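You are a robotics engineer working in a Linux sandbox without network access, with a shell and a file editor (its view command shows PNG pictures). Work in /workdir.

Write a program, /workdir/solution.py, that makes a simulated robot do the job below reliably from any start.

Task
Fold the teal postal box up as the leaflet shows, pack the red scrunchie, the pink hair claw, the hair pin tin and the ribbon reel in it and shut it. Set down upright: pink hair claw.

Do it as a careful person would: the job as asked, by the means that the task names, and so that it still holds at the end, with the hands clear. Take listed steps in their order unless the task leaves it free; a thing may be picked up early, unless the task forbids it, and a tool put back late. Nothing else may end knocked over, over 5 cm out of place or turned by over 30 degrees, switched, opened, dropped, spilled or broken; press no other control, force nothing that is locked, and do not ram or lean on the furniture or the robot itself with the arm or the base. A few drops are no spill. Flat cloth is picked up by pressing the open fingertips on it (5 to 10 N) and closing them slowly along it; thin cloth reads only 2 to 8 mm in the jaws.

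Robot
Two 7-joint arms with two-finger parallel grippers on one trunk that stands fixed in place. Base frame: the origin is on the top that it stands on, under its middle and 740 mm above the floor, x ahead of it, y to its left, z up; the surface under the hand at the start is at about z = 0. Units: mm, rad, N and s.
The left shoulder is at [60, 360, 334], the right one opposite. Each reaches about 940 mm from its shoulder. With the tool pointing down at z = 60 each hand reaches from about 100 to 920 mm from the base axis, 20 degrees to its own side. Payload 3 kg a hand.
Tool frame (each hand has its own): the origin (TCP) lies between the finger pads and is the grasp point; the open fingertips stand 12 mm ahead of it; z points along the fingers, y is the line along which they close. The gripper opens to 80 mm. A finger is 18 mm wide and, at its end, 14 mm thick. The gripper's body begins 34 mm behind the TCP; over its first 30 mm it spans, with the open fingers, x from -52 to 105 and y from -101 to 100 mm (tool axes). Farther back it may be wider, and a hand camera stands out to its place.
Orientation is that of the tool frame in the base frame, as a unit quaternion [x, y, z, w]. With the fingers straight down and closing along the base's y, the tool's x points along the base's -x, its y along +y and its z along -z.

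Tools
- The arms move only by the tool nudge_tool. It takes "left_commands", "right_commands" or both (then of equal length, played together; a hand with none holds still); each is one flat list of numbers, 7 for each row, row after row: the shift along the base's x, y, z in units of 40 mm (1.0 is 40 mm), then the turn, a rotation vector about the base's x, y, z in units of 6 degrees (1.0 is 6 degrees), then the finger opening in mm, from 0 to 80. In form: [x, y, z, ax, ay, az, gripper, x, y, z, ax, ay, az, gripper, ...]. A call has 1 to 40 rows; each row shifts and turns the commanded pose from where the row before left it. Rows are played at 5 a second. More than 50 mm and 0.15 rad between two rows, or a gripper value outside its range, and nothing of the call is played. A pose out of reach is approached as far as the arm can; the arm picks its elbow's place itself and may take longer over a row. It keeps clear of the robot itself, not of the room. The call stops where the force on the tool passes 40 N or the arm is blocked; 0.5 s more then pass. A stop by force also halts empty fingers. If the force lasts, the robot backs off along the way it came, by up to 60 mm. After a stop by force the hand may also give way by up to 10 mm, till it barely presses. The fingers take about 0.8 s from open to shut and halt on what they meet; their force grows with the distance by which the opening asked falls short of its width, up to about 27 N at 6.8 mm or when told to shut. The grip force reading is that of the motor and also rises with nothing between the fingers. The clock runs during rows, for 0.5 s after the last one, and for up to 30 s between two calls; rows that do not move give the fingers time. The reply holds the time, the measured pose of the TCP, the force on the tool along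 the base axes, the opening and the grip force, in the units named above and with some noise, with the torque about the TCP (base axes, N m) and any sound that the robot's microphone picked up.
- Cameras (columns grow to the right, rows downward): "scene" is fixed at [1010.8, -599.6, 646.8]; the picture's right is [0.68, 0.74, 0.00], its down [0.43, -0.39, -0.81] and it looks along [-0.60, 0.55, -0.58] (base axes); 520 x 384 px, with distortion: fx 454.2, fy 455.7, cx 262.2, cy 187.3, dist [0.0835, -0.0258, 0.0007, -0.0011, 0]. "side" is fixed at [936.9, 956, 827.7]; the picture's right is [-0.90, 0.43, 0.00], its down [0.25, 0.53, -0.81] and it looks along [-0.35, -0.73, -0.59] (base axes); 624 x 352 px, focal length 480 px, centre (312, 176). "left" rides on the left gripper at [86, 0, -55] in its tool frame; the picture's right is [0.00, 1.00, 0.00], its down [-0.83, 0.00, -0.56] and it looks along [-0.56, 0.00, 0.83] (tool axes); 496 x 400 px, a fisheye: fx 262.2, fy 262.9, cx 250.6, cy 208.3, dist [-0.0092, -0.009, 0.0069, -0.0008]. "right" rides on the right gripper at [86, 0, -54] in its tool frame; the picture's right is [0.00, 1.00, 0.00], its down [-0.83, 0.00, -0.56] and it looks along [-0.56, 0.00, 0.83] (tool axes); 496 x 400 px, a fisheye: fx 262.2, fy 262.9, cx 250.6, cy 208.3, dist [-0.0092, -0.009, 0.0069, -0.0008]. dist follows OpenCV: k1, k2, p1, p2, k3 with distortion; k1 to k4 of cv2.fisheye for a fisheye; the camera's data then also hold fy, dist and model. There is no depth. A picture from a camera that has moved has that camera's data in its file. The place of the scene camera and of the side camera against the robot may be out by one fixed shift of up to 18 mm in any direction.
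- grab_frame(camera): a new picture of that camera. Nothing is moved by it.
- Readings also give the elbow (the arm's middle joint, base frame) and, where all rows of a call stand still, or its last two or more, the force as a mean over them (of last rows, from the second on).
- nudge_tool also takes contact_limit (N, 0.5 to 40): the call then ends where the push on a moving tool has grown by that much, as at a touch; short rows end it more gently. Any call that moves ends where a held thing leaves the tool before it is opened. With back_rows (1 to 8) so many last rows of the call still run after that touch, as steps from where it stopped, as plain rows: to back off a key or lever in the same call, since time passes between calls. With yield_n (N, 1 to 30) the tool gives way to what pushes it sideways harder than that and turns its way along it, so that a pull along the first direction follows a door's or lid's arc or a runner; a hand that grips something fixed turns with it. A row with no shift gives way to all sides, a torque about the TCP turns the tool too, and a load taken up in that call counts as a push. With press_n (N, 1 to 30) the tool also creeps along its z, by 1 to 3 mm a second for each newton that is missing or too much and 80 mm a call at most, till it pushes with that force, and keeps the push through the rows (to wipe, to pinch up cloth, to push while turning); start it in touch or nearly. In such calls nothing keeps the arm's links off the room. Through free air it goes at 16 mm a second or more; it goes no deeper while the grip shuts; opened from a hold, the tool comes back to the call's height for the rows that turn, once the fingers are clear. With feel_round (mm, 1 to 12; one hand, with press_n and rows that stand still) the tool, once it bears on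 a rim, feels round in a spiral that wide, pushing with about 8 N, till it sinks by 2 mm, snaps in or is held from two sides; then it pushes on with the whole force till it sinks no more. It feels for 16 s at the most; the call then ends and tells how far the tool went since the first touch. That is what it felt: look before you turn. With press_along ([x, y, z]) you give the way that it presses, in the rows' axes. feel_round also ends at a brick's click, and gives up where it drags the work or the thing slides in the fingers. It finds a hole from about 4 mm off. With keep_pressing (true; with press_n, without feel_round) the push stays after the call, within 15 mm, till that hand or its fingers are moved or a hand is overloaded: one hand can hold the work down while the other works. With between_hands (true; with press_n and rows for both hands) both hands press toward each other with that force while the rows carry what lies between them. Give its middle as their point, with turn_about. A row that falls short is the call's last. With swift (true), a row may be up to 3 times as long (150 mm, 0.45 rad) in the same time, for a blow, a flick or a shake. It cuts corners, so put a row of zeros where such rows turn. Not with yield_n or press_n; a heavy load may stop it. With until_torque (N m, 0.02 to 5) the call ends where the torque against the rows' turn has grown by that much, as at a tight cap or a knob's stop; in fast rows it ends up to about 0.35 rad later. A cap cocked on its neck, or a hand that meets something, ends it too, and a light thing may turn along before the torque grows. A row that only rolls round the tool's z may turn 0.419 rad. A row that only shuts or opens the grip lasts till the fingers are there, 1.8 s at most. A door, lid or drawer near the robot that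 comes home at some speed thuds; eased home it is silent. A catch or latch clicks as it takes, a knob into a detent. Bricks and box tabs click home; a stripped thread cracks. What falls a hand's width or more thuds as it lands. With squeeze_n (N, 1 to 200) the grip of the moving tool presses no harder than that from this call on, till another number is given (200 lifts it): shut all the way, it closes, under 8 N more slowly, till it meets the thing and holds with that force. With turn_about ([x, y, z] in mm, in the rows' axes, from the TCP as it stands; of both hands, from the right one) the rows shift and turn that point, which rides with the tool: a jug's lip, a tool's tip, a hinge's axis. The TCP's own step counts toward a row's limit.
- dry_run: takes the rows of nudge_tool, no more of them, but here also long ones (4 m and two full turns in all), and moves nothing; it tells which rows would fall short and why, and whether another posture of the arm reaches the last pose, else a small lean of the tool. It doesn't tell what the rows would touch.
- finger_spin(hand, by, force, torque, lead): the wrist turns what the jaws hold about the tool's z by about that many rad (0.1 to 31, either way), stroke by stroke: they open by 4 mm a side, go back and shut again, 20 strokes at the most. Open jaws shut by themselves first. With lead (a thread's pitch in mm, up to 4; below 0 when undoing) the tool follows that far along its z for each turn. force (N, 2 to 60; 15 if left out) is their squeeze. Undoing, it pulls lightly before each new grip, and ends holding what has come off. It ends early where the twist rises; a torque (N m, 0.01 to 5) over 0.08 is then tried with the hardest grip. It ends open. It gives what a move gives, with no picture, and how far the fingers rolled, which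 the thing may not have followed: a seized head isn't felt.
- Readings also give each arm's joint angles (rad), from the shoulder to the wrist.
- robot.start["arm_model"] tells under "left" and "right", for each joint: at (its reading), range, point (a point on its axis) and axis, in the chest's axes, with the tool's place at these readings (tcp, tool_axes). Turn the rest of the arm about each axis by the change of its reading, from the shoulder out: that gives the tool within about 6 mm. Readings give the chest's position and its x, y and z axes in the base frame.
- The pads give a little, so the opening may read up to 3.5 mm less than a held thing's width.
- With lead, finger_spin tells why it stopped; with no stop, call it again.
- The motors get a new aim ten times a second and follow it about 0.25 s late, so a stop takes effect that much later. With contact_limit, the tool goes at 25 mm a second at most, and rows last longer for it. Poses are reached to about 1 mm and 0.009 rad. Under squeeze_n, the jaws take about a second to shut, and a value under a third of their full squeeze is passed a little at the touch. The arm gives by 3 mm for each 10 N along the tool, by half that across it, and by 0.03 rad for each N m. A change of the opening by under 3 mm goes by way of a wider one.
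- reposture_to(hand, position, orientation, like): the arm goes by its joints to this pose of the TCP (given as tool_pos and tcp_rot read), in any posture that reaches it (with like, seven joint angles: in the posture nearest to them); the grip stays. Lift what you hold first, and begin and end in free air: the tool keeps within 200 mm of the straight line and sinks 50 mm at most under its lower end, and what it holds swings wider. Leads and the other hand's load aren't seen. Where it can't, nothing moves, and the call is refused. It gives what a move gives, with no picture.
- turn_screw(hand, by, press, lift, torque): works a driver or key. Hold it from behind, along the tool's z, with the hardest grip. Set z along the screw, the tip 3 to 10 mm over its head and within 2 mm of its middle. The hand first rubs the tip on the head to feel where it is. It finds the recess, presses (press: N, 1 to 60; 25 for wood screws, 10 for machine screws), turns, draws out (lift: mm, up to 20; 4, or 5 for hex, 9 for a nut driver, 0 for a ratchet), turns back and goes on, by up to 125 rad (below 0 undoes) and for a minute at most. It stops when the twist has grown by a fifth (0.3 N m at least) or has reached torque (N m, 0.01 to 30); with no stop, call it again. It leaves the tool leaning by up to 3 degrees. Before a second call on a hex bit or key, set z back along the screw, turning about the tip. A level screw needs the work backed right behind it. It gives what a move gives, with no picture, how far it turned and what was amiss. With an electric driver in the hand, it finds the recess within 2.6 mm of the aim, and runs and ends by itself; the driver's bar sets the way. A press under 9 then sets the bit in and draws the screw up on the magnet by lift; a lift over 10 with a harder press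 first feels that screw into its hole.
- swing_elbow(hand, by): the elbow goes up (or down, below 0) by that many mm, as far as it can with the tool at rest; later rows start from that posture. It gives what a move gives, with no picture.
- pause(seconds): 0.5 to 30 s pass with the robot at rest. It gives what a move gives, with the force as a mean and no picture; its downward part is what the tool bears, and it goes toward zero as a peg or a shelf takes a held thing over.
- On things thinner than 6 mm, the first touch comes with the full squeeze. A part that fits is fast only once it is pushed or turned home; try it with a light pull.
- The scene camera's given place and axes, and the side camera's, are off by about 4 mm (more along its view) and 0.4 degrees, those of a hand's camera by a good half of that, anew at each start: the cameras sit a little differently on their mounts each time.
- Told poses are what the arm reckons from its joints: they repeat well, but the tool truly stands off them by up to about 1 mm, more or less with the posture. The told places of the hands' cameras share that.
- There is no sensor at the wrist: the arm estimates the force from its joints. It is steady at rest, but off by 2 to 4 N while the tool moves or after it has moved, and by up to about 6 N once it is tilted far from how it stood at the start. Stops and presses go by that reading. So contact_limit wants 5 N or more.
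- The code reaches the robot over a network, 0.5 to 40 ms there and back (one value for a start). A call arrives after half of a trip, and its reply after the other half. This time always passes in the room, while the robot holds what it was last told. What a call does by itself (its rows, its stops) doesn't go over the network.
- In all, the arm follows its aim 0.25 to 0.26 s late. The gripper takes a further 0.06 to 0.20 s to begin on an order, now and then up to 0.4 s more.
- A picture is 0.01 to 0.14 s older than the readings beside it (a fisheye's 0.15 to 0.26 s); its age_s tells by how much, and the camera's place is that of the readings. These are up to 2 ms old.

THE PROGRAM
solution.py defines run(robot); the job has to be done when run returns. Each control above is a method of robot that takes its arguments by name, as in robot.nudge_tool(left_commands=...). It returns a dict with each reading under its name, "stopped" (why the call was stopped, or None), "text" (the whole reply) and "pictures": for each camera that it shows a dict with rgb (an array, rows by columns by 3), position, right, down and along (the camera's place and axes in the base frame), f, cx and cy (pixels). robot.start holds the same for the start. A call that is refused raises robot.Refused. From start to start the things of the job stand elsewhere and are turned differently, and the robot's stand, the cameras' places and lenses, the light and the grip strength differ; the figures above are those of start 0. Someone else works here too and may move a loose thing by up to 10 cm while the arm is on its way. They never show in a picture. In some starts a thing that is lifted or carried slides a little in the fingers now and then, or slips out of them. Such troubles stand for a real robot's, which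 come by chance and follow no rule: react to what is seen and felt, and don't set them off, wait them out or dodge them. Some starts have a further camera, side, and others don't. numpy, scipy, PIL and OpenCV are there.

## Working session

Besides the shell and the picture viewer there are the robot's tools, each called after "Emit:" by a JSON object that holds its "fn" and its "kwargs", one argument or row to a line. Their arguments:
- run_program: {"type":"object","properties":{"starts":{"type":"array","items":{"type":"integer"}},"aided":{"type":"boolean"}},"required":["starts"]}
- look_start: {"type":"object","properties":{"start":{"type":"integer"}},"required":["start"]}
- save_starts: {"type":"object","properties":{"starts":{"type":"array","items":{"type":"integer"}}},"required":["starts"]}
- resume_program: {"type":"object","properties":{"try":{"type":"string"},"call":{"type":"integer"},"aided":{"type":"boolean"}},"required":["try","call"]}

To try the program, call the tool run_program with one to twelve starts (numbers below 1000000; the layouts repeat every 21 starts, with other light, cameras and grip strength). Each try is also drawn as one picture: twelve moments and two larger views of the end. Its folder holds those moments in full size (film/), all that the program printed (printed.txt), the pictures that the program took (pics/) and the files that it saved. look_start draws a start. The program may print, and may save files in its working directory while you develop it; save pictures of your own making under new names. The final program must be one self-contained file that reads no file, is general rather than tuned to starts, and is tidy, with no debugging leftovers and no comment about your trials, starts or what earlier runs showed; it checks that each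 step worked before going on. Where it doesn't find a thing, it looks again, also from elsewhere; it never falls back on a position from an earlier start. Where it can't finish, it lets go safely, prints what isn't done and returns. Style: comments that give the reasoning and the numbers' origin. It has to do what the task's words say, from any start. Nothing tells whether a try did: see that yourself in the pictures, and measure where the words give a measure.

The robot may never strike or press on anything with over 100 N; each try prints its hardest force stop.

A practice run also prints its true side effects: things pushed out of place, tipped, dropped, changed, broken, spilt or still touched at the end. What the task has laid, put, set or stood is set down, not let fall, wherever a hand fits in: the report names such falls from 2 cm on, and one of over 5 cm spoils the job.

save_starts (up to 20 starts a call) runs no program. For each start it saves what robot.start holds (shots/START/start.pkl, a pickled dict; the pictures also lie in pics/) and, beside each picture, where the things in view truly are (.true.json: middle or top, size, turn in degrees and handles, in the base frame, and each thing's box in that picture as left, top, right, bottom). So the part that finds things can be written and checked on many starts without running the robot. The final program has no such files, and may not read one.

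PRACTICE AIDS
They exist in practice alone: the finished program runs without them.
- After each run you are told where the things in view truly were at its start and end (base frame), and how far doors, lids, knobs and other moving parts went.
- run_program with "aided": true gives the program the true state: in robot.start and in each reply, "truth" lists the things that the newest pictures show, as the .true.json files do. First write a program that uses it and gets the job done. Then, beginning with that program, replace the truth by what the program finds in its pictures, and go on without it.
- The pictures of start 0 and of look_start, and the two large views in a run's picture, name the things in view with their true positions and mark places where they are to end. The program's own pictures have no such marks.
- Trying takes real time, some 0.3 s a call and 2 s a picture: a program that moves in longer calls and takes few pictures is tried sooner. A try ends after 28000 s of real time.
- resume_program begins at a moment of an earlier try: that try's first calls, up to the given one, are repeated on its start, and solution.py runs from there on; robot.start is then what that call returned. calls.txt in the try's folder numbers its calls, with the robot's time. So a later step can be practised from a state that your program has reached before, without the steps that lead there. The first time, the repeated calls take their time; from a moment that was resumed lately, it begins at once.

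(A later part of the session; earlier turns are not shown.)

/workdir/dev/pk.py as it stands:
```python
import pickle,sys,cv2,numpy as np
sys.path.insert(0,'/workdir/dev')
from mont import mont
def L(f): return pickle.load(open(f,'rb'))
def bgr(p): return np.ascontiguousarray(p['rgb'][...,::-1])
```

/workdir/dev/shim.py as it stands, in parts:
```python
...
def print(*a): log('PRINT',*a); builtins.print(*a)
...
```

```bash
cd /workdir && cat src/20_vision.py src/30_goods.py
```

```text
def sample(image, pixels):
    """The image at these (column, row) points, 0 outside it."""
    return ndimage.map_coordinates(image, [pixels[..., 1], pixels[..., 0]], order=1)


class View:
    """A picture of a hand's fisheye camera.

    mount is the camera's error on its bracket: a shift (mm) and a turn (degrees) in its own axes. All views of a
    hand share the one array, so calibrating it corrects the earlier ones too.
    """

    def __init__(self, picture, mount):
        self.picture, self.mount = picture, mount
        self.rgb = cv2.GaussianBlur(picture["rgb"].astype(np.float32), (0, 0), 0.7)
        self.focal = np.array([picture["f"], picture["fy"]])
        self.centre = np.array([picture["cx"], picture["cy"]])
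        self.angle = np.linspace(0, 1.4, 500)
        self.radius = self.angle * np.polyval([*picture["dist"][::-1], 1], self.angle ** 2)
        red, green, blue = np.moveaxis(self.rgb, 2, 0)
        # Colours are taken as shares of the brightness, which frees them of exposure and shadows; the 20 damps
        # the grain in dark parts. The board is then near 0.45, grey things near 0 and the table near -0.2.
        self.brightness = self.rgb.max(2) + 20
        self.teal = (green - red) / self.brightness
        self.board = (self.teal > 0.17) & (np.abs(blue - green) < 0.6 * (green - red))
        self.wood = ((red - blue) / self.brightness > 0.17) & (green > blue) & (red >= green)

    def camera(self):
        axes = np.column_stack([self.picture[key] for key in ("right", "down", "along")])
        return (self.picture["position"] + axes @ self.mount[:3],
                axes @ Rotation.from_rotvec(self.mount[3:], degrees=True).as_matrix())

    def project(self, points):
        position, axes = self.camera()
        local = (points - position) @ axes
        off_axis = np.linalg.norm(local[..., :2], axis=-1, keepdims=True) + 1e-9
        radius = np.interp(np.arctan2(off_axis, local[..., 2:]), self.angle, self.radius)
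        return self.centre + self.focal * local[..., :2] * radius / off_axis

    def on_level(self, pixels, z):
        """Where the rays of these pixels meet the level z."""
        position, axes = self.camera()
        flat = (np.asarray(pixels, float) - self.centre) / self.focal
        radius = np.linalg.norm(flat, axis=-1, keepdims=True) + 1e-9
        angle = np.interp(radius, self.radius, self.angle)
        rays = np.concatenate([flat / radius * np.sin(angle), np.cos(angle)], -1) @ axes.T
        return position + rays * (z - position[2]) / np.minimum(rays[..., 2:], -1e-3)

    def silhouette(self, outlines):
        mask = np.zeros(self.board.shape, np.uint8)
        for outline in outlines:
            cv2.fillPoly(mask, [np.round(self.project(outline) * 16).astype(np.int32)], 1, shift=4)
        return mask.astype(np.float32)

    def evidence(self):
        """1 where the board shows, -1 where the table does, 0 where something may hide either."""
        return self.board.astype(np.float32) - self.wood


CELL = 5.0
GRID = np.stack(np.meshgrid(np.arange(-400, 1300, CELL), np.arange(-1100, 1100, CELL), [0.0], indexing="ij"),
                -1)[:, :, 0]


def cells(points):
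    """Points of the table as (column, row) in maps that are laid out like GRID."""
    return ((np.asarray(points)[..., :2] - GRID[0, 0, :2]) / CELL)[..., ::-1]


def search_box(views, angles, headings, guess=None):
    """The pose, to a cell, in which the box covers the most board and the least table."""
    seen = np.clip(sum(sample(view.evidence(), view.project(GRID)) for view in views), -1, 1)
    half, best = int(400 / CELL), (-np.inf, None)
    for heading in headings:
        frame = Frame(guess.origin if guess else (0, 0), heading)
        stencil = np.zeros((2 * half + 1,) * 2, np.float32)
        for outline, _ in folded(angles):
            # What stands up hides the table beyond it, as seen from the camera.
            cast = views[0].on_level(views[0].project(frame.place(outline)), 0) if guess else frame.place(outline)
            cv2.fillPoly(stencil, [np.round(cells(cast) - cells(frame.origin) + half).astype(np.int32)], 1)
        _, score, _, (column, row) = cv2.minMaxLoc(cv2.matchTemplate(seen, stencil, cv2.TM_CCORR))
        if score > best[0]:
            best = (score, BoxFrame(GRID[row + half, column + half], heading))
    return best[1]


def search_angle(view, box, angles, name, choices):
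    """The crease angle that fits the picture best. Folded over its own board, a panel no longer changes the
    silhouette, so near ties go to the angle that was expected."""
    evidence = view.evidence()

    def score(angle):
        mask = view.silhouette([box.place(outline) for outline, _ in folded({**angles, name: angle})])
        return (mask * evidence).sum() - abs(angle - angles[name])

    return float(max(choices, key=score))


def match_edges(view, box, angles, reach):
    """Pairs points of the box's silhouette with the board's edge in the picture, within reach pixels across it.

    Returns their indices, the face of the board (1 or -1) that the camera sees there, the outward normals,
    the edge's pixels, and how many of the points were not hidden by a hand.
    """
    shapes = folded(angles)
    rings = [view.project(box.place(outline)) for outline, _ in shapes]
    mask = view.silhouette([box.place(outline) for outline, _ in shapes])
    pixels = np.vstack(rings)
    normals = np.vstack([np.roll(ring, -1, 0) - np.roll(ring, 1, 0) for ring in rings])[:, ::-1] * (1, -1)
    normals /= np.linalg.norm(normals, axis=1, keepdims=True) + 1e-9
    inward = sample(mask, pixels - 2 * normals) - sample(mask, pixels + 2 * normals)
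    normals *= np.sign(inward)[:, None]
    # The slits between panels are too narrow to give a clean edge.
    clear = sample(mask, pixels + 4 * normals) + sample(mask, pixels + 7 * normals) == 0
    inside = ((pixels > 8) & (pixels < np.array(mask.shape[::-1]) - 8)).all(1)
    index = np.flatnonzero((np.abs(inward) > 0.8) & clear & inside)
    to_face = np.vstack([view.project(box.place(outline + normal * BOARD / 2)) for outline, normal in shapes]) - pixels
    eye = box.local(view.camera()[0])
    faces = np.sign(np.concatenate([(eye - outline) @ normal for outline, normal in shapes]))[index, None]
    pixels, normals = pixels[index] + faces * to_face[index], normals[index]

    steps = np.arange(-reach - 3, reach + 3.1, 0.5)
    lines = pixels[:, None] + steps[:, None] * normals[:, None]
    board = sample(view.board.astype(np.float32), lines)
    colour = sample(view.teal * view.brightness, lines)
    drop = colour[:, :-2] - colour[:, 2:]
    before, top, after = drop[:, 3:-5], drop[:, 4:-4], drop[:, 5:-3]
    # An edge is a steepest drop in colour with board 2.5 pixels before it and none as far after it.
    edge = (top > np.maximum(before, 2)) & (top >= after) & (board[:, :-10] > 0.5) & (board[:, 10:] < 0.5)
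    offsets = np.where(edge, steps[5:-5] + 0.25 * (after - before) / np.maximum(2 * top - before - after, 1e-6), 1e3)
    offset, found = offsets[np.arange(len(index)), np.abs(offsets).argmin(1)], edge.any(1)
    shown = found | (sample(np.abs(view.evidence()), pixels[:, None] + [[-7], [-4]] * normals[:, None]).min(1) > 0.5)
    return index[found], faces[found], normals[found], (pixels + offset[:, None] * normals)[found], shown.sum()


def fit_box(views, box, angles, mounts=(), loose=()):
    """Fits the pose, the bent creases and, if given, the cameras' mounts to the board's edges.

    Creases given as just 0 or 90 are flat or locked and stay so; of the loose ones little is known. Returns the
    pose, the angles and, for each view, the share of the silhouette that lies on an edge.
    """
    names = [name for name in angles if angles[name] not in (0, 90) or name in loose]
    expected = np.r_[box.origin[:2], box.heading, [angles[name] for name in names], np.zeros(6 * len(mounts))]
    # The mounts are good to about 2.5 mm and 0.25 degrees by the robot's data.
    doubt = np.r_[10, 10, 10, [40 if name in loose else 5 for name in names], [2.5, 2.5, 4, 0.25, 0.25, 0.25] * len(mounts)]

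    def unpack(values):
        for mount, part in zip(mounts, values[3 + len(names):].reshape(-1, 6)):
            mount[:] = part
        return BoxFrame(values[:2], values[2]), {**angles, **dict(zip(names, values[3:]))}

    def misses(values):
        frame, bent = unpack(values)
        shapes = folded(bent)
        middle = np.vstack([outline for outline, _ in shapes])
        across = np.vstack([np.tile(normal * BOARD / 2, (len(outline), 1)) for outline, normal in shapes])
        return [((view.project(frame.place(middle[index] + faces * across[index])) - edge) * normals).sum(1)
                for view, (index, faces, normals, edge, _) in zip(views, matches)]

    values = expected.copy()
    for reach in (24, 16, 10, 6, 4, 3, 2, 2):
        matches = [match_edges(view, *unpack(values), reach) for view in views]
        miss = np.concatenate(misses(values))
        slopes = np.column_stack([np.concatenate(misses(values + 0.01 * e)) - miss for e in np.eye(len(values))]) / 0.01
        change = np.zeros(len(values))
        for _ in range(6):
            # Neighbouring points err together, so each counts for little; far misses are other edges.
            weight = 0.3 / (1 + ((miss + slopes @ change) / (0.3 * reach)) ** 2) ** 2
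            change = -np.linalg.solve(slopes.T * weight @ slopes + np.diag(doubt ** -2),
                                      slopes.T * weight @ miss + (values - expected) / doubt ** 2)
        values += change
    shares = [(np.abs(miss) < 1.5).sum() / max(match[-1], 60) for miss, match in zip(misses(values), matches)]
    return (*unpack(values), shares)


# The leaflet's stand: 420 mm wide and 193 deep; its face rises at 60 degrees from the front foot (v = -96.5) to the
# top edge. Its ten drawings are the landmarks, given across the face and up its slope.
LEAFLET_HALF = np.array([210.0, 96.5])
LEAFLET_TOP = np.array([0.0, 56.5, 265.0])
DRAWINGS = np.array([(across, -96.5 + up * cos(60), up * sin(60)) for across, up in (
    (-157, 220), (-51, 230), (52, 232), (151, 239), (-155, 138), (-53, 140), (57, 140), (152, 145),
    (-102, 52), (102, 52))])


def find_leaflet(views):
    """The leaflet's frame, from the teal spots that lie as its drawings do, or None."""
    spots, seen_in = [], []
    for number, view in enumerate(views):
        # The pale drawings differ little from the paper, whose tint follows the light: try three thresholds.
        for threshold in (0.03, 0.08, 0.14):
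            mask = cv2.morphologyEx((view.teal > threshold).astype(np.uint8), cv2.MORPH_OPEN, np.ones((3, 3)))
            _, _, stats, middles = cv2.connectedComponentsWithStats(mask)
            for middle in middles[(stats[:, 4] > 60) & (stats[:, 4] < 6000)]:
                spots.append([complex(*view.on_level(middle, z)[:2]) for z in DRAWINGS[:, 2]])
                seen_in.append(number)
    if not spots:
        return None
    spots, seen_in = np.array(spots), np.array(seen_in)
    marks = DRAWINGS[:, 0] + 1j * DRAWINGS[:, 1]
    best = (0, None)
    for heading in range(0, 360, 3):
        # Each pairing of a spot with a drawing votes for a centre; a drawing has one vote in each view.
        votes = spots - marks * np.exp(1j * np.radians(heading))
        near = np.abs(votes - votes[:, 4:].reshape(-1, 1, 1)) < 13
        count = sum(near[:, seen_in == number].any(1).sum(1) for number in set(seen_in))
        if count.max() > best[0]:
            best = (count.max(), near[count.argmax()])
    if best[1].any(0).sum() < 6:
        return None
    seen, known = spots[best[1]], marks[np.nonzero(best[1])[1]]
    heading = np.angle(np.vdot(known - known.mean(), seen - seen.mean()))
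    centre = seen.mean() - known.mean() * np.exp(1j * heading)
    return Frame((centre.real, centre.imag), np.degrees(heading))


SCRUNCHIE, CLAW, TIN, REEL = "red scrunchie", "pink hair claw", "hair pin tin", "ribbon reel"
# For each good: the height over the table of the part that is looked for (its middle, or the top of tin and reel),
# and its width between the fingers.
GOODS = {REEL: (25, 46), TIN: (23, 46), SCRUNCHIE: (15, 60), CLAW: (20, 24)}
FINE = 1.5


def ring(inner, outer):
    """A stencil of the points between two radii, in cells of FINE mm."""
    steps = FINE * np.arange(-int(outer / FINE), int(outer / FINE) + 1)
    radius = np.hypot(steps, steps[:, None])
    return ((radius >= inner) & (radius <= outer)).astype(np.uint8)


def mean_over(image, stencil):
    return cv2.filter2D(image.astype(np.float32), -1, stencil / stencil.sum())


def likeness(name, rgb):
    """For a picture redrawn as from straight above: how well the good fits each point (about 1 where it lies),
    and which points may belong to it."""
    red, green, blue = colour = np.log(rgb + 10)
    if name == REEL:
        # A white flange, 46 mm across, round a dark 13 mm hole.
        white = rgb.min(0) + 10
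        return 1.6 * (1 - cv2.dilate(rgb.max(0) + 10, ring(0, 3)) / cv2.erode(white, ring(11, 18))), None
    if name == TIN:
        # A dull olive label, 40 mm across; nearly all round it, what lies beyond is brighter or more teal.
        def around(radius):
            return np.array([np.roll(colour, np.round(radius / FINE * level(angle)[:2]).astype(int), (1, 2))
                             for angle in range(0, 360, 20)])

        olive = (2 * green > red + blue + 0.05) & (np.abs(red - green + 0.03) < 0.2)
        rise = around(25) - around(17)
        contrast = np.maximum(rise.max(1), 0.6 * (rise[:, 1] - rise[:, 0]))
        return 3 * np.sort(contrast, 0)[3] * mean_over(olive, ring(0, 18)), None
    scarlet = (red - green > 0.8) & (blue > green)
    if name == SCRUNCHIE:
        return 1.3 * (mean_over(scarlet, ring(0, 30)) - mean_over(scarlet, ring(36, 44))), scarlet
    # The scrunchie's gloss and its blurred rim are pink too.
    gloss = cv2.dilate((mean_over(scarlet, ring(0, 12)) > 0.45).astype(np.uint8), ring(0, 8))
    pink = (red - green > 0.25) & (blue - green > 0.07) & (red > blue) & (gloss == 0)
    return 2 * (mean_over(pink, ring(0, 24)) - mean_over(pink, ring(36, 44))), pink


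def find_good(view, name, near, within):
    """The good's frame, if it shows within that distance of a point. The claw's heading is that of its hinge."""
    steps = np.arange(-within - 45, within + 45, FINE)
    ground = np.stack(np.meshgrid(near[0] + steps, near[1] + steps, [GOODS[name][0]]), -1)[:, :, 0]
    pixels = view.project(ground)
    score, mask = likeness(name, np.array([sample(view.rgb[..., i], pixels) for i in range(3)]))
    score[np.hypot(steps, steps[:, None]) > within] = 0
    if score.max() < 0.5:
        return None
    apart = np.linalg.norm(ground - ground.reshape(-1, 3)[score.argmax()], axis=-1)
    if mask is None:
        return Frame(ground[(apart < 8) & (score > 0.7 * score.max())].mean(0), 0)
    shape = cv2.moments(cv2.convexHull(ground[mask & (apart < 42)][:, :2].astype(np.float32)))
    return Frame((shape["m10"] / shape["m00"], shape["m01"] / shape["m00"]),
                 bearing((shape["mu20"] - shape["mu02"], 2 * shape["mu11"])) / 2)


def find_goods(views):
    """Rough places of all goods, or None. Red things lie on the floor too, so the scrunchie counts only with two
    of the others near it; one that is not seen will be looked for from there."""
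    best = {}
    for view in views:
        scrunchie = find_good(view, SCRUNCHIE, view.camera()[0], 520)
        if scrunchie:
            seen = {name: find_good(view, name, scrunchie.origin, 200) for name in GOODS}
            best = max(best, {name: frame for name, frame in seen.items() if frame}, key=len)
    return {name: best.get(name, best[SCRUNCHIE]) for name in GOODS} if len(best) > 2 else None
```

```bash
cd /workdir && cat src/40_bench.py src/60_pack.py
```

```text
GOOD_FIT = 0.5  # the share of the silhouette that must lie on edges
ATTEMPTS = 6
NEAREST_WORK = 400  # nearer to the robot, the two arms are in each other's way
OVER_LID = 245


def patch(u_from, u_to, v_from, v_to):
    """Points 10 mm apart that cover a rectangle."""
    return np.mgrid[u_from:u_to + 1:10, v_from:v_to + 1:10, 0:1].reshape(3, -1).T


class Bench:
    """Knows where the box and the leaflet are, keeps that up to date, and moves them about the table."""

    def __init__(self, robot):
        self.robot = robot
        self.arms = Arms(robot)
        self.mounts = {hand: np.zeros(6) for hand in HANDS}
        self.box = self.leaflet = self.goods = self.taken = None
        self.angles = {}

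    def view(self, hand):
        return View(self.robot.grab_frame(camera=hand)["pictures"][hand], self.mounts[hand])

    def look_round(self, shift=0):
        """Four pictures of the whole table, from well above the leaflet."""
        views = []
        for x, y, z, spin in ((330, 200, 540, 0), (520, 260, 520, -90)):
            self.arms.hover({hand: Pose.for_camera((x + shift, sign * (y + shift), z), sign * spin, 34)
                             for hand, sign in zip(HANDS, (1, -1))}, height=320)
            views += [self.view(hand) for hand in HANDS]
        return views

    def survey(self):
        """Finds the blank and the leaflet, and maps what else stands on the table."""
        for shift in (0, 70, -40):
            views = self.look_round(shift)
            box, _, shares = fit_box(views, search_box(views, {}, range(0, 360, 4)), {}, list(self.mounts.values()))
            self.leaflet, self.goods = find_leaflet(views), self.goods or find_goods(views)
            found = {"the flat box": max(shares) > GOOD_FIT, "the leaflet": self.leaflet, "the goods": self.goods}
            if all(found.values()):
                break
        else:
            raise Unfinished("not found: " + ", ".join(what for what in found if not found[what]))
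        self.box = box
        free = (sum(sample(view.wood.astype(np.float32), view.project(GRID)) for view in views) > 0.5).astype(np.uint8)
        for outline, _ in folded({}):
            cv2.fillPoly(free, [np.round(cells(box.place(outline))).astype(np.int32)], 1)
        # Gaps under 35 mm are glare on the wood's grain or the rim of the blank.
        self.taken = 1.0 - cv2.morphologyEx(free, cv2.MORPH_CLOSE, np.ones((7, 7)))

    def covered(self, frame, points):
        """How many of these points, given in the frame, are not on free table."""
        return sample(self.taken, cells(frame.place(points))).sum()

    def spin_of(self, hand):
        """The hand's spin in box axes."""
        return (self.arms.aim[hand].spin - bearing(self.box.u)) * self.box.mirror

    def headroom(self):
        """How high the fingertips must pass over the box."""
        return OVER_LID if "back" in self.angles else 85

    def parked(self, hand):
        """A pose at the hand's own end of the blank, out of the other's way and view."""
        box, end = self.box, FRONT if hand == self.box.front_hand else BACK
        pose = box.pose((220 if box.skew == end else 20, 50 + 320 * end, 130), self.spin_of(hand),
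                        opening=self.arms.aim[hand].opening)
        return kept_off(ARM_FEET[hand], pose) if box.origin[0] > NEAREST_WORK - 50 else self.aside(hand)

    def aside(self, hand):
        """A pose high on the hand's own side, which leaves the middle of the table to the other."""
        return Pose((430, 4 / 3 * ARM_FEET[hand][1], 400), self.arms.aim[hand].spin, opening=MAX_OPENING)

    def view_box(self, hand, spin, v=40, height=250):
        """A picture from above the box; a lean of 12 degrees brings the edge behind the camera into it."""
        other = HANDS[hand == "left"]
        eye = self.box.pose((0, v, height), spin, 12 * level(spin)[:2], MAX_OPENING)
        self.arms.hover({hand: eye, other: self.parked(other)}, self.headroom())
        for each in HANDS:
            self.arms.raise_elbow(each)
        return self.view(hand)

    def measure(self, view, names, *guesses):
        """Fits the box from these first guesses, with a search for the named creases, and keeps the best good fit."""
        fits = []
        for box in guesses:
            angles = dict(self.angles)
            if names:
                box = fit_box([view], box, angles, loose=names)[0]
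            for name in names:
                angles[name] = search_angle(view, box, angles, name, range(0, 121, 4))
            fits.append(fit_box([view], box, angles))
        box, angles, (share,) = max(fits, key=lambda fit: fit[2])
        if share > GOOD_FIT:
            self.box, self.angles = box, angles
        return share > GOOD_FIT

    def look(self, hand, *names, v=40):
        """Measures the box from above, wherever it is by now; if need be from higher up and with the other hand."""
        if self.box.origin[0] < NEAREST_WORK - 50 and not self.angles:
            return self.survey()
        for eye, height in ((hand, 250), (hand, 400), (HANDS[hand == "left"], 330)):
            view = self.view_box(eye, self.spin_of(eye), v, height)
            headings = self.box.heading + np.arange(-40, 41, 4)
            if self.measure(view, names, self.box, search_box([view], self.angles, headings, self.box)):
                return view if eye == hand else self.view_box(hand, self.spin_of(hand), v)
        raise Unfinished("the box was lost from sight")

    def glance(self, hand, *names, within=12):
        """Measures the box from where the hand is, and breaks the step off if it has been moved."""
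        before = self.box
        if not self.measure(self.view(hand), names, before) or not self.box.near(before, within, 20):
            raise Halted("the box is not where it was")

    def calibrate(self):
        """A camera's error turns with the hand while the blank lies still, so three spins of each tell it."""
        box = self.box
        views = [self.view_box(hand, spin) for hand, spins in ((box.lid_hand, (0, -180, -90)),
                                                               (box.front_hand, (0, 90, 180))) for spin in spins]
        self.box, _, shares = fit_box(views, box, {}, list(self.mounts.values()))
        return min(shares) > GOOD_FIT

    def let_go(self):
        """Loosens whatever the fingers pinch and lifts both hands straight up, one that holds the board last."""
        for hand in sorted(HANDS, key=lambda hand: hand in self.arms.holding):
            loose = self.arms.measured(hand).but(opening=min(max(self.arms.width(hand), 0) + 14, MAX_OPENING))
            try:
                self.arms.move(hand, loose.but(UP * 2), loose.but(UP * 6), loose.above(100), step=15, free=True)
            except (Halted, self.robot.Refused):
                continue

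    def insist(self, what, step, *arguments):
        """Runs a step until it reports that it worked; after a stop the hands let go and the box is found anew."""
        for _ in range(ATTEMPTS):
            try:
                if step(*arguments):
                    return
            except Halted as reason:
                print(f"{what}: {reason}")
                self.let_go()
                self.look(self.box.front_hand)
        raise Unfinished(f"{what} did not work")

    def drag(self, goal, spots, z=BOARD):
        """Slides the box by pressing on it; spots gives each hand's point and spin in box axes.

        One corner of the shut fingers, trailing the wrist, takes the board along with about 5 % of slip, where a
        flat fingertip judders.
        """
        arms, box = self.arms, self.box
        extra = 1.05 if len(spots) == 1 else 1.2  # two hands lose some of the way to the arms' give
        frames = box.toward(goal, np.linspace(0, extra, 5))
        paths = {}
        for hand, (u, v, spin) in spots.items():
            way = bearing(box.local(goal.place((u, v, 0))) - (u, v, 0))
            start = box.pose((u, v, z), spin, 20 * level(way - wrap(way - spin - 45, 90))[:2], lead=-UP)
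            paths[hand] = [start.but(frame.place((u, v, 0)) - box.place((u, v, 0))) for frame in frames]
        arms.hover({hand: path[0] for hand, path in paths.items()}, height=z + 80)
        arms.play({hand: [path[0].tips_at(z + 12), path[0].tips_at(z + 2.5)] for hand, path in paths.items()})
        for hand in paths:
            arms.press(hand, 10, settle=6)
        arms.play({hand: [pose.but(z=arms.aim[hand].tcp[2]) for pose in path] for hand, path in paths.items()},
                  step=12, settle=1, press_n=10, press_along=[0, 0, -1])

    def work_place(self):
        """Where to fold, and where to put the leaflet meanwhile if it stands there (else None).

        The hands need 240 mm between the leaflet's foot and the middle of the bottom, and free table from 245 mm
        before that middle to 400 mm after it.
        """
        needed = patch(-170, 90, -245, 405)
        heading = self.box.heading + wrap(self.leaflet.heading + 90 - self.box.heading, 180)
        places = [BoxFrame(self.leaflet.place((along, -LEAFLET_HALF[1] - 240, 0)), heading)
                  for along in range(-200, 201, 5)]
        place = min(places, key=lambda p: 10 * self.covered(p, needed) + abs(p.place((0, 85, 0))[1]))
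        if place.origin[0] > NEAREST_WORK:
            return place, None
        # The leaflet faces the robot from the wall, whose window sill overhangs the table's last 40 mm.
        side, wall = self.box.mirror, max(x for x in range(500, 830, 5) if self.covered(
            Frame((x, 0), 0), patch(0, 0, -400, 400)) < 40)
        stands = [Frame((wall - 285, -y * side), 90 + 90 * side) for y in range(330, 531, 10)]
        stand = min(stands, key=lambda s: 10 * self.covered(s, patch(-220, 220, -20, 130)) - abs(s.origin[1]))
        return BoxFrame((wall - 300, side * max(50, 480 - abs(stand.origin[1]))), 90 - 90 * side), stand

    def bring_blank(self, goal):
        """Drags the blank to the work place; from close by the robot, one hand pulls it out by its far side."""
        for _ in range(5):
            box = self.box
            if box.near(goal, 8, 2):
                return True
            if not box.near(goal, 200, 180):
                self.arms.hover({box.lid_hand: self.aside(box.lid_hand)})
                self.drag(BoxFrame(goal.place((-35, 0, 0)), box.heading), {box.front_hand: (120, 0, 180)})
                self.survey()
            else:
                self.drag(goal, {box.front_hand: (0, -50, 90), box.lid_hand: (-20, 260, -90)})
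                self.box = goal
                self.look(box.front_hand)
        return False

    def carry_leaflet(self, goal):
        """Pinches the leaflet by its top edge and carries it just above the table."""
        arms, hand = self.arms, self.box.front_hand
        sign = 1 if hand == "left" else -1

        def grip(frame, up, opening, lift=0):
            # The hand leans with the card, so that the pads lie flat on it.
            slope = frame.way((0, cos(60), sin(60)))
            return Pose(frame.place(LEAFLET_TOP) + up * slope + lift * UP,
                        wrap(frame.heading + 45 * sign, 180) - 45 * sign, 30 * frame.v, opening)

        for _ in range(ATTEMPTS):
            start = self.leaflet
            other = HANDS[hand == "left"]
            arms.hover({other: self.aside(other), hand: grip(start, 20, 60)}, height=285)
            try:
                arms.move(hand, grip(start, 20, 60), grip(start, -15, 60), grip(start, -15, 0), step=15, settle=2)
                frames = start.toward(goal, np.linspace(0, 1, 30))
                arms.move(hand, grip(start, -15, 0, 10), step=4, carrying=True)
                arms.move(hand, *[grip(frame, -15, 0, 10) for frame in frames], carrying=True)
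                arms.move(hand, grip(goal, -15, 0), step=3, settle=1)
            except Halted as reason:
                print(f"carrying the leaflet: {reason}")
            loose = arms.aim[hand].but(opening=60)
            arms.move(hand, loose, loose.but(-35 * loose.axes[:, 2]), step=15, free=True)
            self.leaflet = find_leaflet(self.look_round()) or find_leaflet(self.look_round(70))
            if not self.leaflet:
                break
            if self.leaflet.near(goal, 20, 6):
                return True
        raise Unfinished("the leaflet could not be put in its place")


# With the tips this high they pass over the tray's 12 mm rim, and the palm stays clear of the walls of the box.
GRIP_HEIGHT = 12.5
CARRY_HEIGHT = 72
CORNERS = {REEL: (-1, 1), TIN: (1, 1), SCRUNCHIE: (1, -1), CLAW: (-1, -1)}


class Packer(Folder):
    """Takes the goods from the tray to the box."""

    def choose_packer(self):
        """An arm works best about 400 mm from its foot; under 300 its elbow swings out behind the table."""
        middle = np.mean([good.origin for good in self.goods.values()], 0)
        self.packer = min(HANDS, key=lambda hand: abs(np.linalg.norm(middle - ARM_FEET[hand]) - 400))
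        self.vacated = []

    def eye_on(self, point, spin, height):
        """A pose whose camera is nearly over the point, as far as the arms' feet and the pole leave room for it."""
        pose = Pose(point + 35 * level(spin) + UP * height, spin, opening=MAX_OPENING)
        for hand in 3 * HANDS:
            pose = kept_off(POLE, kept_off(ARM_FEET[hand], pose, 320 if hand == self.packer else 260), 210)
        return pose

    def locate(self, name, spin, height):
        """Looks for a good where it was last, then from higher up and from other sides."""
        last = self.goods[name].origin
        easy = easy_spin(self.packer, last)
        for spin, height, within in ((spin, height, 150), (easy, 260, 250), (easy + 90, 330, 350), (easy - 90, 330, 350)):
            eye = self.eye_on(last, spin, height)
            if not self.arms.reaches(self.packer, eye):
                continue
            self.arms.hover({self.packer: eye}, height=height - TIP_AHEAD)
            if height > 100:
                self.arms.raise_elbow(self.packer)
            good = find_good(self.view(self.packer), name, last, within)
            if good:
                self.goods[name] = good
                return np.linalg.norm(good.origin - last)
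        raise Unfinished(f"the {name} was not found")

    def choose_grip(self, name):
        """The grip that is in reach and keeps the fingers farthest from the other goods. Close to the robot
        the hand has to lean away from it, which it does about the line along which it closes."""
        good, opening = self.goods[name], min(GOODS[name][1] + 18, 72)
        easy = easy_spin(self.packer, good.origin)
        away = self.box.origin - good.origin
        others = np.array([frame.origin for frame in self.goods.values() if frame is not good] + self.vacated)

        def merit(spin):
            fingers = good.origin + np.outer((-1, 1), level(spin + 90)) * (opening + FINGER_THICK) / 2
            return min(np.linalg.norm(fingers - others[:, None], axis=2).min(), 65) - abs(spin - easy) / 10

        spins = good.heading + np.arange(-360, 361, 180) if name == CLAW else easy + np.arange(-90, 91, 15)
        for lean in (0, 20, 28):
            for spin in sorted(spins[np.abs(spins - easy) < 150], key=merit, reverse=True):
                pose = Pose(good.origin, spin, np.copysign(lean, away @ level(spin)) * level(spin), opening)
                if self.arms.reaches(self.packer, pose.tips_at(GRIP_HEIGHT)):
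                    return pose.tips_at(GRIP_HEIGHT)
        raise Unfinished(f"the {name} is out of reach")

    def carry(self, name, grip, goal, height):
        """Grips a good, carries it with the tips at this height and sets it down. Returns whether it arrived."""
        arms, hand = self.arms, self.packer
        arms.move(hand, grip.above(45), grip.above(45), free=True)
        arms.move(hand, grip, step=12, settle=1)
        try:
            grip, goal = grip.but(opening=0), goal.but(opening=0)
            arms.move(hand, grip, settle=3)
            arms.move(hand, grip.but(UP * 8), grip.above(height), goal.above(height), goal.above(height), goal.but(UP * 14),
                      step=25, carrying=True)
            if arms.width(hand) < (1 if name == SCRUNCHIE else 10):  # the scrunchie squashes to 2 mm
                return False
            try:
                arms.move(hand, goal, step=3, restarts=0, contact_limit=7)
            except Halted:
                pass  # It has slid in the fingers and stands sooner.
            loose = arms.aim[hand].but(opening=max(arms.width(hand), GOODS[name][1]) + 9)
            arms.move(hand, loose, loose, loose.but(UP * 15), loose.above(CARRY_HEIGHT), free=True)
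            return True
        finally:
            self.goods[name] = Frame(arms.aim[hand].tcp, arms.aim[hand].spin)

    def inside(self, name):
        """Whether a good lies clear of the strip along the walls into which the wings and the flap come down."""
        return np.abs(self.box.local(self.goods[name].origin)).max() < 78 - max(GOODS[name][1], 46) / 2

    def pack(self, name):
        hand, box = self.packer, self.box
        for _ in range(8):
            try:
                self.locate(name, easy_spin(hand, self.goods[name].origin), 150)
                if self.locate(name, self.choose_grip(name).spin, 100) > 10:
                    continue
                grip, start = self.choose_grip(name), self.goods[name].origin
                if grip.lean.any():
                    # A leaning hand does not fit into the box: the good first goes where it can be taken upright.
                    free = self.vacated[0] if self.vacated else start + 80 * unit([*grip.lean, 0])
                    self.carry(name, grip, grip.but(free - start), 48)
                    continue
                u, v = CORNERS[name]
                # With the hand across the corner, the fingers open between the neighbours and the walls.
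                goal = box.pose((36 * u, 36 * v, GRIP_HEIGHT - 1.5), 45 * u * v)
                easy = easy_spin(hand, goal.tcp)
                if self.carry(name, grip, Pose(goal.tcp, easy + wrap(goal.spin - easy, 180)), CARRY_HEIGHT):
                    self.vacated.append(start)
                    self.locate(name, self.arms.aim[hand].spin, 100)
                    if self.inside(name):
                        return True
            except Halted as reason:
                print(f"packing the {name}: {reason}")
                self.let_go()
        raise Unfinished(f"the {name} could not be packed")

    def all_packed(self):
        """Packs what is not in the box yet, and counts the goods in one picture."""
        view = self.look(self.packer, "back")
        seen = {name: find_good(view, name, self.box.origin, 100) for name in GOODS}
        self.goods.update({name: good for name, good in seen.items() if good})
        missing = [name for name in GOODS if not (seen[name] and self.inside(name))]
        other = HANDS[self.packer == "left"]
        for name in missing:
            self.arms.hover({other: self.aside(other)})
            self.pack(name)
        return not missing

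    def clear_place(self, home):
        """Slides the shut box to the nearest free table that the leaflet does not cross on its way home."""
        box, outline = self.box, patch(-105, 105, -105, 105)
        way = self.leaflet.toward(home, np.linspace(0, 1, 12))

        def in_the_way(frame, margin):
            points = frame.place(outline)
            return any((np.abs(leaflet.local(points)[:, :2]) < LEAFLET_HALF + margin).all(1).any() for leaflet in way)

        if not in_the_way(box, 5):
            return True
        spots = [BoxFrame(point, box.heading) for point in patch(100, box.origin[0], -520, 520)[::2]]
        goal = min((spot for spot in spots if not in_the_way(spot, 35)),
                   key=lambda spot: 20 * self.covered(spot, 1.25 * outline) + np.linalg.norm(spot.origin - box.origin))
        hand = min(HANDS, key=lambda hand: abs(np.linalg.norm(goal.origin - ARM_FEET[hand]) - 520))
        self.view_box(hand, self.spin_of(hand))
        self.drag(goal, {hand: (0, 0, 90 if hand == box.front_hand else -90)}, z=WALL + BOARD)
        self.box = goal
        self.look(hand, v=0)
        return False
```

```bash
cd /workdir && cat dev/preview.py; cat dev/shim.py dev/head.py; ls dev tmp | head -100
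```

```text
import sys,copy,json,re; sys.path.insert(0,'/workdir/dev')
from pk import *; from tr import truth; from kin import *
class Fake:
    class Refused(Exception): pass
    def __init__(s,start,box=None,leaf='keep',verbose=True):
        s.start=L(f'/workdir/shots/{start}/start.pkl'); T={}
        for k in range(start%21,40,21): T.update(truth(k))
        s.T=[t for n,t in T.items() if 'pivot' not in t]; s.box=T['teal postal box']
        if box: s.box['centre']=[box[0],box[1],2]; s.box['yaw']=box[2]
        lf=T.get('box leaflet',dict(centre=[190,50],yaw=92)); s.leaf=(lf['centre'],lf['yaw']) if leaf=='keep' else leaf
        s.start['truth']=s.T; s.k={h:Kin(s.start,h) for h in('left','right')}
        s.q={h:s.k[h].q0.copy() for h in s.k}; s.c={h:s.k[h].fk(s.q[h])[:2] for h in s.k}; s.g={h:80 for h in s.k}
        s.B={h:Body(s.k[h],s.q[h],80) for h in s.k}; s.step=''; s.m={}; s.t=0; s.out=[]; s.res={}; s.verbose=verbose; s.f={h:[0,0,0] for h in s.k}
    def low(s,k,v): s.m[k]=min(s.m.get(k,1e9),v)
    def read(s):
        d=dict(stopped=None,text='',t=s.t,truth=s.T,pictures=s.start['pictures'])
        for h in s.k: d.update({h+'_tool_pos':s.c[h][0],h+'_tcp_rot':Rotation.from_matrix(s.c[h][1]).as_quat(),h+'_force':s.f[h],h+'_grip_width':s.g[h],h+'_joint angles':s.q[h],h+'_grasp_force':10,h+'_wrist_torque':[0,0,0]})
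        return d
    def nudge_tool(s,**kw):
        C={h:np.reshape(kw[h+'_commands'],(-1,7)) for h in s.k if h+'_commands' in kw}
        for i in range(len(next(iter(C.values())))):
            s.t+=0.2
            for h,c in C.items():
                r=c[i]; assert np.linalg.norm(r[:3])<=1.25 and np.linalg.norm(r[3:6])*6<8.59 and 0<=r[6]<=80
                s.f[h]=-kw.get('press_n',0)*np.array(kw.get('press_along',[0,0,0]))
                if not np.abs(r[:6]).max()>1e-6 and r[6]==s.g[h]: continue
                s.c[h]=(s.c[h][0]+r[:3]*40,Rotation.from_rotvec(np.radians(r[3:6]*6)).as_matrix()@s.c[h][1]); s.g[h]=r[6]
                q,e=s.k[h].ik(s.q[h],*s.c[h])
                if e>3: s.low(h[0]+'REACH',-1); continue
                s.q[h]=q; b=s.B[h]=Body(s.k[h],s.q[h],r[6])
                mg=np.degrees(np.minimum(s.q[h]-s.k[h].rng[:,0],s.k[h].rng[:,1]-s.q[h])); s.low(h[0]+'j%d'%(mg.argmin()+1),mg.min()*2)
                s.low(h[0]+'stretch',(s.q[h][3]-0.47)*40)
                if s.leaf and not hasattr(s,'noleaf'): s.low(h[0]+'leaf',leaflet_sd(b.M,*s.leaf))
                if hasattr(s,'wall'): s.low(h[0]+'sill',min((np.hypot(np.maximum(s.wall-42-b.M[:,0],0),np.maximum(abs(b.M[:,2]-195)-17,0))-b.M[:,3]).min(),(s.wall-b.M[:,0]-b.M[:,3]).min()))
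                s.low(h[0]+'elbow',(s.q[h][1]+0.7)*100)
                s.low(h[0]+'table',min(b.H[:,2].min(),(b.S[:b.nfore,2]-b.S[:b.nfore,3]).min())*3)
                s.low(h[0]+'pole',(np.hypot(b.M[:,0]+70,b.M[:,1])-b.M[:,3]-45).min()); s.low(h[0]+'self',b.selfd())
            s.low('arms',min(s.B['left'].sd(s.B['right'].X),s.B['right'].sd(s.B['left'].X)))
        s.t+=0.5
        return s.read()
    def grab_frame(s,camera): return s.read()
    def dry_run(s,**k): return dict(text='every row is in reach')
    def reposture_to(s,**k): return s.read()
    def pause(s,seconds): return s.read()
    def mark(s,tag):
        for k,v in s.m.items():
            if v<(int(os.environ.get("ARMS",25)) if k=="arms" else 6):
                d=s.res.setdefault(s.step+':'+re.sub(r':\d+','',tag).split('<')[0],{})
                if v<d.get(k,(99,))[0]: d[k]=(v,re.findall(r'\d+',tag)[0])
        s.m={}
def preview(a):
    ns={}; exec(compile(open('/workdir/solution.py').read(),'solution.py','exec'),ns); ns['log']=lambda *a:None
    v=[int(x) for x in a.split(',')]; lay=json.load(open('/workdir/dev/layouts.json'))[str(v[0]%21)]
    f=Fake(v[0],None,(lay['leaf'][:2],lay['leaf'][2])); B=ns['Bench']; b=lay['box']
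    def survey(j):
        j.look_round(); j.box=ns['BoxFrame'](b[:2],b[2]); j.leaflet=ns['Frame'](*f.leaf); t=ns['Frame'](lay['tray'][:2],lay['tray'][2]).local(ns['GRID'])
        j.taken=((abs(t[...,0])<88)&(abs(t[...,1])<98)).astype(float); j.lay=lay
        if os.path.exists('/workdir/dev/maps/%d.npy'%(v[0]%21)): j.taken=np.load('/workdir/dev/maps/%d.npy'%(v[0]%21))
        j.goods={ns[k.upper()]:ns['Frame'](lay[k][:2],lay[k][2]) for k in('reel','tin','scrunchie','claw')}
        if abs(b[2])>100: f.wall=740 if v[0]%21==16 else 785
        p=j.work_place()[0]; f.out=f.out or ['work %d %d %d'%(*p.origin[:2],p.heading)]
    if len(v)>4: f.noleaf=True
    if len(v)>1: wp=B.work_place; B.work_place=lambda j:(ns['BoxFrame'](v[1:3],v[3]),wp(j)[1])
    B.survey=survey; B.measure=lambda *a:True; ns['search_box']=lambda *a:None; ns['search_angle']=lambda *a:90; ns['fit_box']=lambda V,b,A,*m:(b,A,[1])
    cl=B.carry_leaflet
    def carry(j,g): f.leaf=None; ns['find_leaflet']=lambda V:g; cl(j,g); f.leaf=(g.origin,g.heading); return True
    B.carry_leaflet=carry; ns['Arms'].width=lambda s,h:5
    dr=B.drag
    def drag(j,g,*a,**k): dr(j,g,*a,**k); b[:]=[*g.origin[:2],g.heading]
    B.drag=drag; ns['Packer'].all_packed=lambda j:j.look(j.packer) or True; ns['print']=lambda *a:None
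    if 'preview_hook' in ns: ns['preview_hook'](lay)
    nt=f.nudge_tool
    def nudge(**kw):
        d=nt(**kw); fr=sys._getframe(1); N=[]
        while fr:
            if fr.f_code.co_filename=='solution.py' and fr.f_code.co_name not in('g','play','move','press','hover','insist','run','follow','do'): N.append('%s:%d'%(fr.f_code.co_name,fr.f_lineno))
            if fr.f_code.co_name=='insist': f.step=''.join(w[:4] for w in fr.f_locals['what'].split()[-2:])
            fr=fr.f_back
        f.mark('<'.join(N[:2])); d['heard']='click'; return d
    f.nudge_tool=nudge; ns['run'](f); o=[]
    return (a+' t=%d '%f.t+' '.join(f.out)+' '+'; '.join(n+' '+' '.join('%s=%d@%s'%(k,*x) for k,x in d.items()) for n,d in f.res.items()))[:1100]
if __name__=='__main__':
    import multiprocessing as mp
    for r in mp.Pool(2).imap(preview,sys.argv[1:]): print(r)

import builtins, pickle, time
np.set_printoptions(precision=1, suppress=True, linewidth=200)
NAMES=['left side','right side','left front ear','right front ear','left back ear','right back ear','front wall','wall top','inner wall','back wall','lid','left lid wing','right lid wing','lid flap']
SHORT=['LS','RS','LFE','RFE','LBE','RBE','FW','WT','IW','BW','LID','LW','RW','FL']
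def log(*a):
    with open('log.txt','a') as f: builtins.print(*a,file=f)
class Spy:
    def __init__(s,r):
        s.r=r; s.T={}; s.start=r.start; s.Refused=r.Refused; s.n=0; s.last={}; s.hist=[]; s.strict=True; s.bad=0; s.fake=type(r).__name__=='Fake'; s.take(r.start)
    def take(s,d):
        for t in d.get('truth') or []: s.T[t['name'].replace('teal postal box ','')]=t
        N={t['name'].replace('teal postal box ','') for t in d.get('truth') or []}
        if 'lid' in N and 'back wall' not in N and 'teal postal box' in s.T:
            p=true_frame(s.T).local(s.T['lid']['pivot']); s.T['back wall']=dict(now=np.degrees(np.arctan2(p[2]-2*s.T['teal postal box']['centre'][2]+2,p[1]-96.6)),pivot=[0,0,0])
        if d.get('stopped'): log('  STOP',s.n,d['stopped'].replace('(the readings are from after the stop)','').replace('; the commanded pose is now the measured one',''))
        for l in d.get('text','').split('\n'):
            if s.n and l.strip() and not l.startswith(('t:','left_','right_','chest','stopped in','played all','taken','stops so far','left joints','right joints','head pan','every row is','hardest press')) and 'pics/' not in l: log('  TXT',s.n,l[:260])
        if 'left_tool_pos' in d and not s.fake:
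            pickle.dump((s.n,{k:v for k,v in d.items() if k not in('pictures','truth')}),open('hist.pkl','ab'))
        return d
    def __getattr__(s,k):
        f=getattr(s.r,k)
        def g(*a,**kw):
            s.n+=1; d=s.take(f(*a,**kw))
            if 'limit' in str(d.get('stopped')) and 'contact_limit' not in kw and s.strict: raise SystemExit
            s.bad+=('out of reach' in d.get('text','') or bool(d.get('stopped')))
            if s.strict and (s.bad>4 or s.T.get('teal postal box',{}).get('tilt',0)>6): log('ABORT'); raise SystemExit
            return d
        return g
def true_frame(T):
    B=T['teal postal box']; c=np.array(B['centre']); y=np.radians(B['yaw'])
    P=[(0,0,*c[:2])]+[(u,v,*T[n]['pivot'][:2]) for n,u,v in(('left side',-91.6,0),('right side',91.6,0),('front wall',0,-96.5),('back wall',0,96.6)) if n in T and np.hypot(*(np.array(T[n]['pivot'])-c-turn(UP,B['yaw'])@[u,v,0])[:2])<2.5]
    P=np.array(P); a=P[:,0]+1j*P[:,1]; w=P[:,2]+1j*P[:,3]
    r=np.sum((w-w.mean())*np.conj(a-a.mean()))+3300*np.exp(1j*y); r/=abs(r); o=w.mean()-r*a.mean()
    return BoxFrame((o.real,o.imag),np.degrees(np.angle(r)))
def note(job,tag='',full=False):
    s=job.robot
    if s.fake: s.r.mark(tag); return
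    d=job.arms.reading; txt=''; fr=getattr(job,'box',None)
    if 'teal postal box' in s.T:
        fr=true_frame(s.T); A={k:s.T[n]['now'] for k,n in zip(SHORT,NAMES) if n in s.T}
        txt="box %.0f %.0f %.1f"%(*fr.origin[:2],bearing(fr.u))+(' TILT%d'%s.T['teal postal box']['tilt'] if s.T['teal postal box']['tilt'] else '')+' '+' '.join('%s%.0f'%(k,v) for k,v in A.items() if full or abs(v-s.last.get(k,0))>0.9)
        for k,v in A.items():
            if abs(v-s.last.get(k,0))>0.9: s.last[k]=v
    if fr is not None:
        for k,h in(('F',fr.front_hand),('K',fr.lid_hand)):
            txt+=' |%s %.0f %.0f %.1f f %.0f %.0f %.0f g%.0f'%(k,*fr.local(job.arms.measured(h).tip_corners().mean(0)),*job.arms.force(h)@fr.axes,job.arms.width(h))
    log('#%d t%.0f'%(s.n,d['t']),tag,txt)
def snap(job,*cams):
    for c in cams:
        d=job.robot.grab_frame(camera=c)
        if not job.robot.fake: pickle.dump((d['pictures'][c],dict(job.robot.T)),open('s%03d_%s.pkl'%(job.robot.n,c),'wb'))
def tab(job,tag=''):
    if job.robot.fake: return
    T=job.robot.T; f,w,i=[T[n]['now'] for n in('front wall','wall top','inner wall')]; d=lambda a:np.array([-cos(a),sin(a)])
    p=np.array([-96.5,1.5])+49*d(f)+6.8*d(f+w)+50.2*d(f+w+i); h=job.box.front_hand; fr=true_frame(T)
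    log('#%d'%job.robot.n,tag,'FW%.1f WT%.1f IW%.1f tab %.1f %.1f'%(f,w,i,*p),'|F %.1f %.1f %.1f f %.0f %.0f %.0f g%.1f %.0fN'%(*fr.local(job.arms.measured(h).tip_corners().mean(0)),*job.arms.force(h)@fr.axes,job.arms.width(h),job.arms.reading[h+'_grasp_force']))

def true_angles(T,box):
    R,Lf=('right','left')[::box.mirror]; N={'front':'front wall','rim':'wall top','inner':'inner wall','back':'back wall','lid':'lid','flap':'lid flap'}
    for s,w in((1,R),(-1,Lf)): N.update({('side',s):w+' side',('ear',s,-1):w+' front ear',('ear',s,1):w+' back ear',('wing',s):w+' lid wing'})
    return {k:T[n]['now'] for k,n in N.items() if n in T}
def _view(self,hand):
    if self.robot.fake: return None
    p=self.robot.grab_frame(camera=hand)['pictures'][hand]; b=self.box
    pickle.dump((p,dict(self.robot.T),self.mounts[hand].copy(),b and (b.origin,b.heading),dict(self.angles)),open('s%03d_%s.pkl'%(self.robot.n,hand),'wb'))
    return View(p,self.mounts[hand])
Bench.view=_view
_fit=fit_box; _sh=[0]
def fit_box(*a,**k):
    r=_fit(*a,**k); _sh[0]=r[2] if len(a)>3 else _sh[0] if k else max(_sh[0],r[2])
    if len(a)>3: log('  cal',r[0].origin,'%.1f'%r[0].heading,' '.join('%.2f'%x for x in r[2]),*a[3])
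    return r
_measure=Bench.measure
def _m(self,view,names,*box):
    import sys
    _sh[0]=[0]; ok=_measure(self,view,names,*box); T=self.robot.T; who=sys._getframe(1).f_code.co_name+':'+sys._getframe(2).f_code.co_name
    txt='#%d t%.0f %s %.2f box %.0f %.0f %.1f'%(self.robot.n,self.arms.reading['t'],who,_sh[0][0],*self.box.origin[:2],wrap(self.box.heading)); A={}
    if 'teal postal box' in T: f=true_frame(T); A=true_angles(T,f); txt+=' err %.1f %.1f %.1f'%(*f.local(self.box.origin)[:2],wrap(self.box.heading-f.heading))
    log(txt,' '.join('%s %.0f'%(n if isinstance(n,str) else n[0],self.angles[n])+('/%.0f'%A[n] if n in A else '') for n in names),'' if ok else 'BAD'); return ok
Bench.measure=_m
def print(*a): log('PRINT',*a); builtins.print(*a)
def resume(robot,mounts=None):
    job=Job(Spy(robot))
    for c in('scene',): job.robot.grab_frame(camera=c)
    return job
_loc=Packer.locate
def _l(self,name,*a):
    r=_loc(self,name,*a); t=self.robot.T.get(name); g=self.goods[name]
    log('#%d t%.0f'%(self.robot.n,self.arms.reading['t']),name,g.origin[:2],'moved %.0f'%r,*(('err',g.origin[:2]-t['centre'][:2],'z',t['centre'][2],'tilt',t.get('tilt'),'%.0f'%wrap(g.heading-t['yaw'],180) if name==CLAW else '') if t else ())); return r
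Packer.locate=_l
_re=Arms.raise_elbow
def _r(self,hand):
    a=self.reading; _re(self,hand); b=self.reading; k=hand+'_joint angles'
    if abs(a[k][2])>=.8: log('  elbow',self.robot.n,hand,np.array(a[k])[:3],np.array(b[k])[[0,1,2,4]],'%.1fs'%(b['t']-a['t']))
Arms.raise_elbow=_r
_sa=search_angle
def search_angle(v,b,A,name,ch):
    r=_sa(v,b,A,name,ch)
    if name=='lid': log('  lid search',r)
    return r
Job=globals().get('Job',Packer)
def run(robot):
    job=Job(Spy(robot)); a=job.arms
dev:
base.py
brief
cl.py
core_old.py
e1.py
fold1.py
ft.py
geo.py
gt.py
h.py
head.py
jplot.py
kin.py
lay.py
layouts.json
log
m1.py
m2.py
maps
maps.py
mk
mont.py
near.py
ov.py
pair.py
pk.py
preview.py
scan.py
shim.py
show.py
state
sub.py
tab.py
tr.py
vis.py

tmp:
20_old.py
a.png
b.png
b2
body
cl.py
g.py
o1
o2
ov.py
r.py
s.py
s1.py
src_before_skew
t.py
t2.py
t3.py
tk.py
tk2
trace
```

```bash
cd /workdir && sh dev/mk < tmp/body && time ARMS=5 J3=0.4 python3 dev/preview.py 8 19; python3 -c "
import json; L=json.load(open('dev/layouts.json'))
for k in L: print(k,L[k]['box'],L[k]['leaf'],L[k]['tray'])"; ls dev/maps
```

```text
8 t=516 work 552 115 -41 fronwall:hold arms=-19@894; fronwall:roll_front arms=-19@1054; fronwall:seat_tabs arms=-6@1114; fronwall:rock_palm arms=-6@1124; nearwing:fold_wing arms=-9@1159; nearwing:hold rstretch=-3@894; nearwing:view_box rstretch=-9@724 rREACH=-1@724; farwing:fold_wing rREACH=-1@1159 rstretch=-10@1159; farwing:lift_edge rREACH=-1@910; farwing:fold_over rstretch=-14@1140 rj4=1@1140 rREACH=-1@1140; farwing:view_box rREACH=-1@724; theflap:fold_flap rREACH=-1@1178; theflap:hold rREACH=-1@894; theflap:view_box rREACH=-1@724 arms=-25@724; backwall:raise_back arms=-100@1237 rREACH=-1@1229; backwall:crimp_ear arms=-97@1212; backwall:push_lid_up arms=-78@1200; backwall:view_box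 rREACH=-1@724; thelid:shut rREACH=-1@1271 arms=-57@1276; thelid:push_lid_up arms=-78@1200; thelid:view_box rREACH=-1@724 arms=-55@724
19 t=537 work 485 -57 46 fronwall:roll_front rj7=0@1046 arms=-20@1054; fronwall:hold arms=-23@894; fronwall:seat_tabs arms=-6@1096; fronwall:rock_palm arms=-9@1124; theflap:fold_over lj4=0@1140 lREACH=-1@1140 lj6=0@1143; theflap:view_box lpole=-10@724; backwall:crimp_ear arms=-43@1213; backwall:raise_back arms=-9@1240 lj7=0@1249 lREACH=-1@1249; backwall:push_lid_up lj4=0@1200 lelbow=3@1199 lREACH=-1@1199 arms=-15@1200 lj6=0@1200; backwall:view_box lREACH=-1@724; thelid:push_lid_up lREACH=-1@1199 lj7=0@1199 lelbow=-102@1200 lj2=0@1200; thelid:shut lj2=0@1276 lelbow=-102@1276 lj1=0@1276 lREACH=-1@1276; thelid:view_box lREACH=-1@724 lj1=0@724 lelbow=-102@724 lj2=0@724
0 [460.0, 44.0, -23.0] [177.0, 85.0, 94.0] [431.0, -299.0, 90.0]
19 [490.0, -102.0, 48.0] [169.0, -220.0, 136.0] [649.0, -401.0, 118.0]
2 [70.0, -178.0, 177.0] [470.0, -99.0, -98.0] [142.25, 185.75, -83.0]
8 [536.0, 65.0, -48.0] [331.0, 374.0, 49.0] [279.0, -88.5, 45.0]
6 [65.0, -174.0, -175.0] [408.0, -185.0, -81.0] [143.0, 173.0, -90.0]
1 [465.0, 89.0, -25.0] [167.0, 66.0, 93.0] [449.0, -260.0, 89.0]
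16 [52.0, -193.0, 178.0] [390.0, -84.0, -106.0] [101.5, 144.5, -91.0]
3 [458.0, 33.0, -3.0] [195.0, 17.0, 92.0] [429.0, -267.0, 95.0]
7 [178.0, -178.0, 171.0] [484.0, -72.0, -85.0] [136.5, 176.25, -82.0]
5 [462.0, 61.0, 10.0] [189.0, 64.0, 95.0] [440.0, -266.0, 90.0]
9 [480.0, 69.0, -8.0] [190.0, 50.0, 88.0] [452.0, -295.0, 89.0]
12 [430.0, 73.0, -6.0] [173.0, -47.0, 87.0] [420.0, -282.0, 98.0]
0.npy
1.npy
11.npy
12.npy
16.npy
19.npy
2.npy
3.npy
5.npy
6.npy
7.npy
8.npy
9.npy
real	0m7.826s
user	0m15.102s
sys	0m0.084s
```

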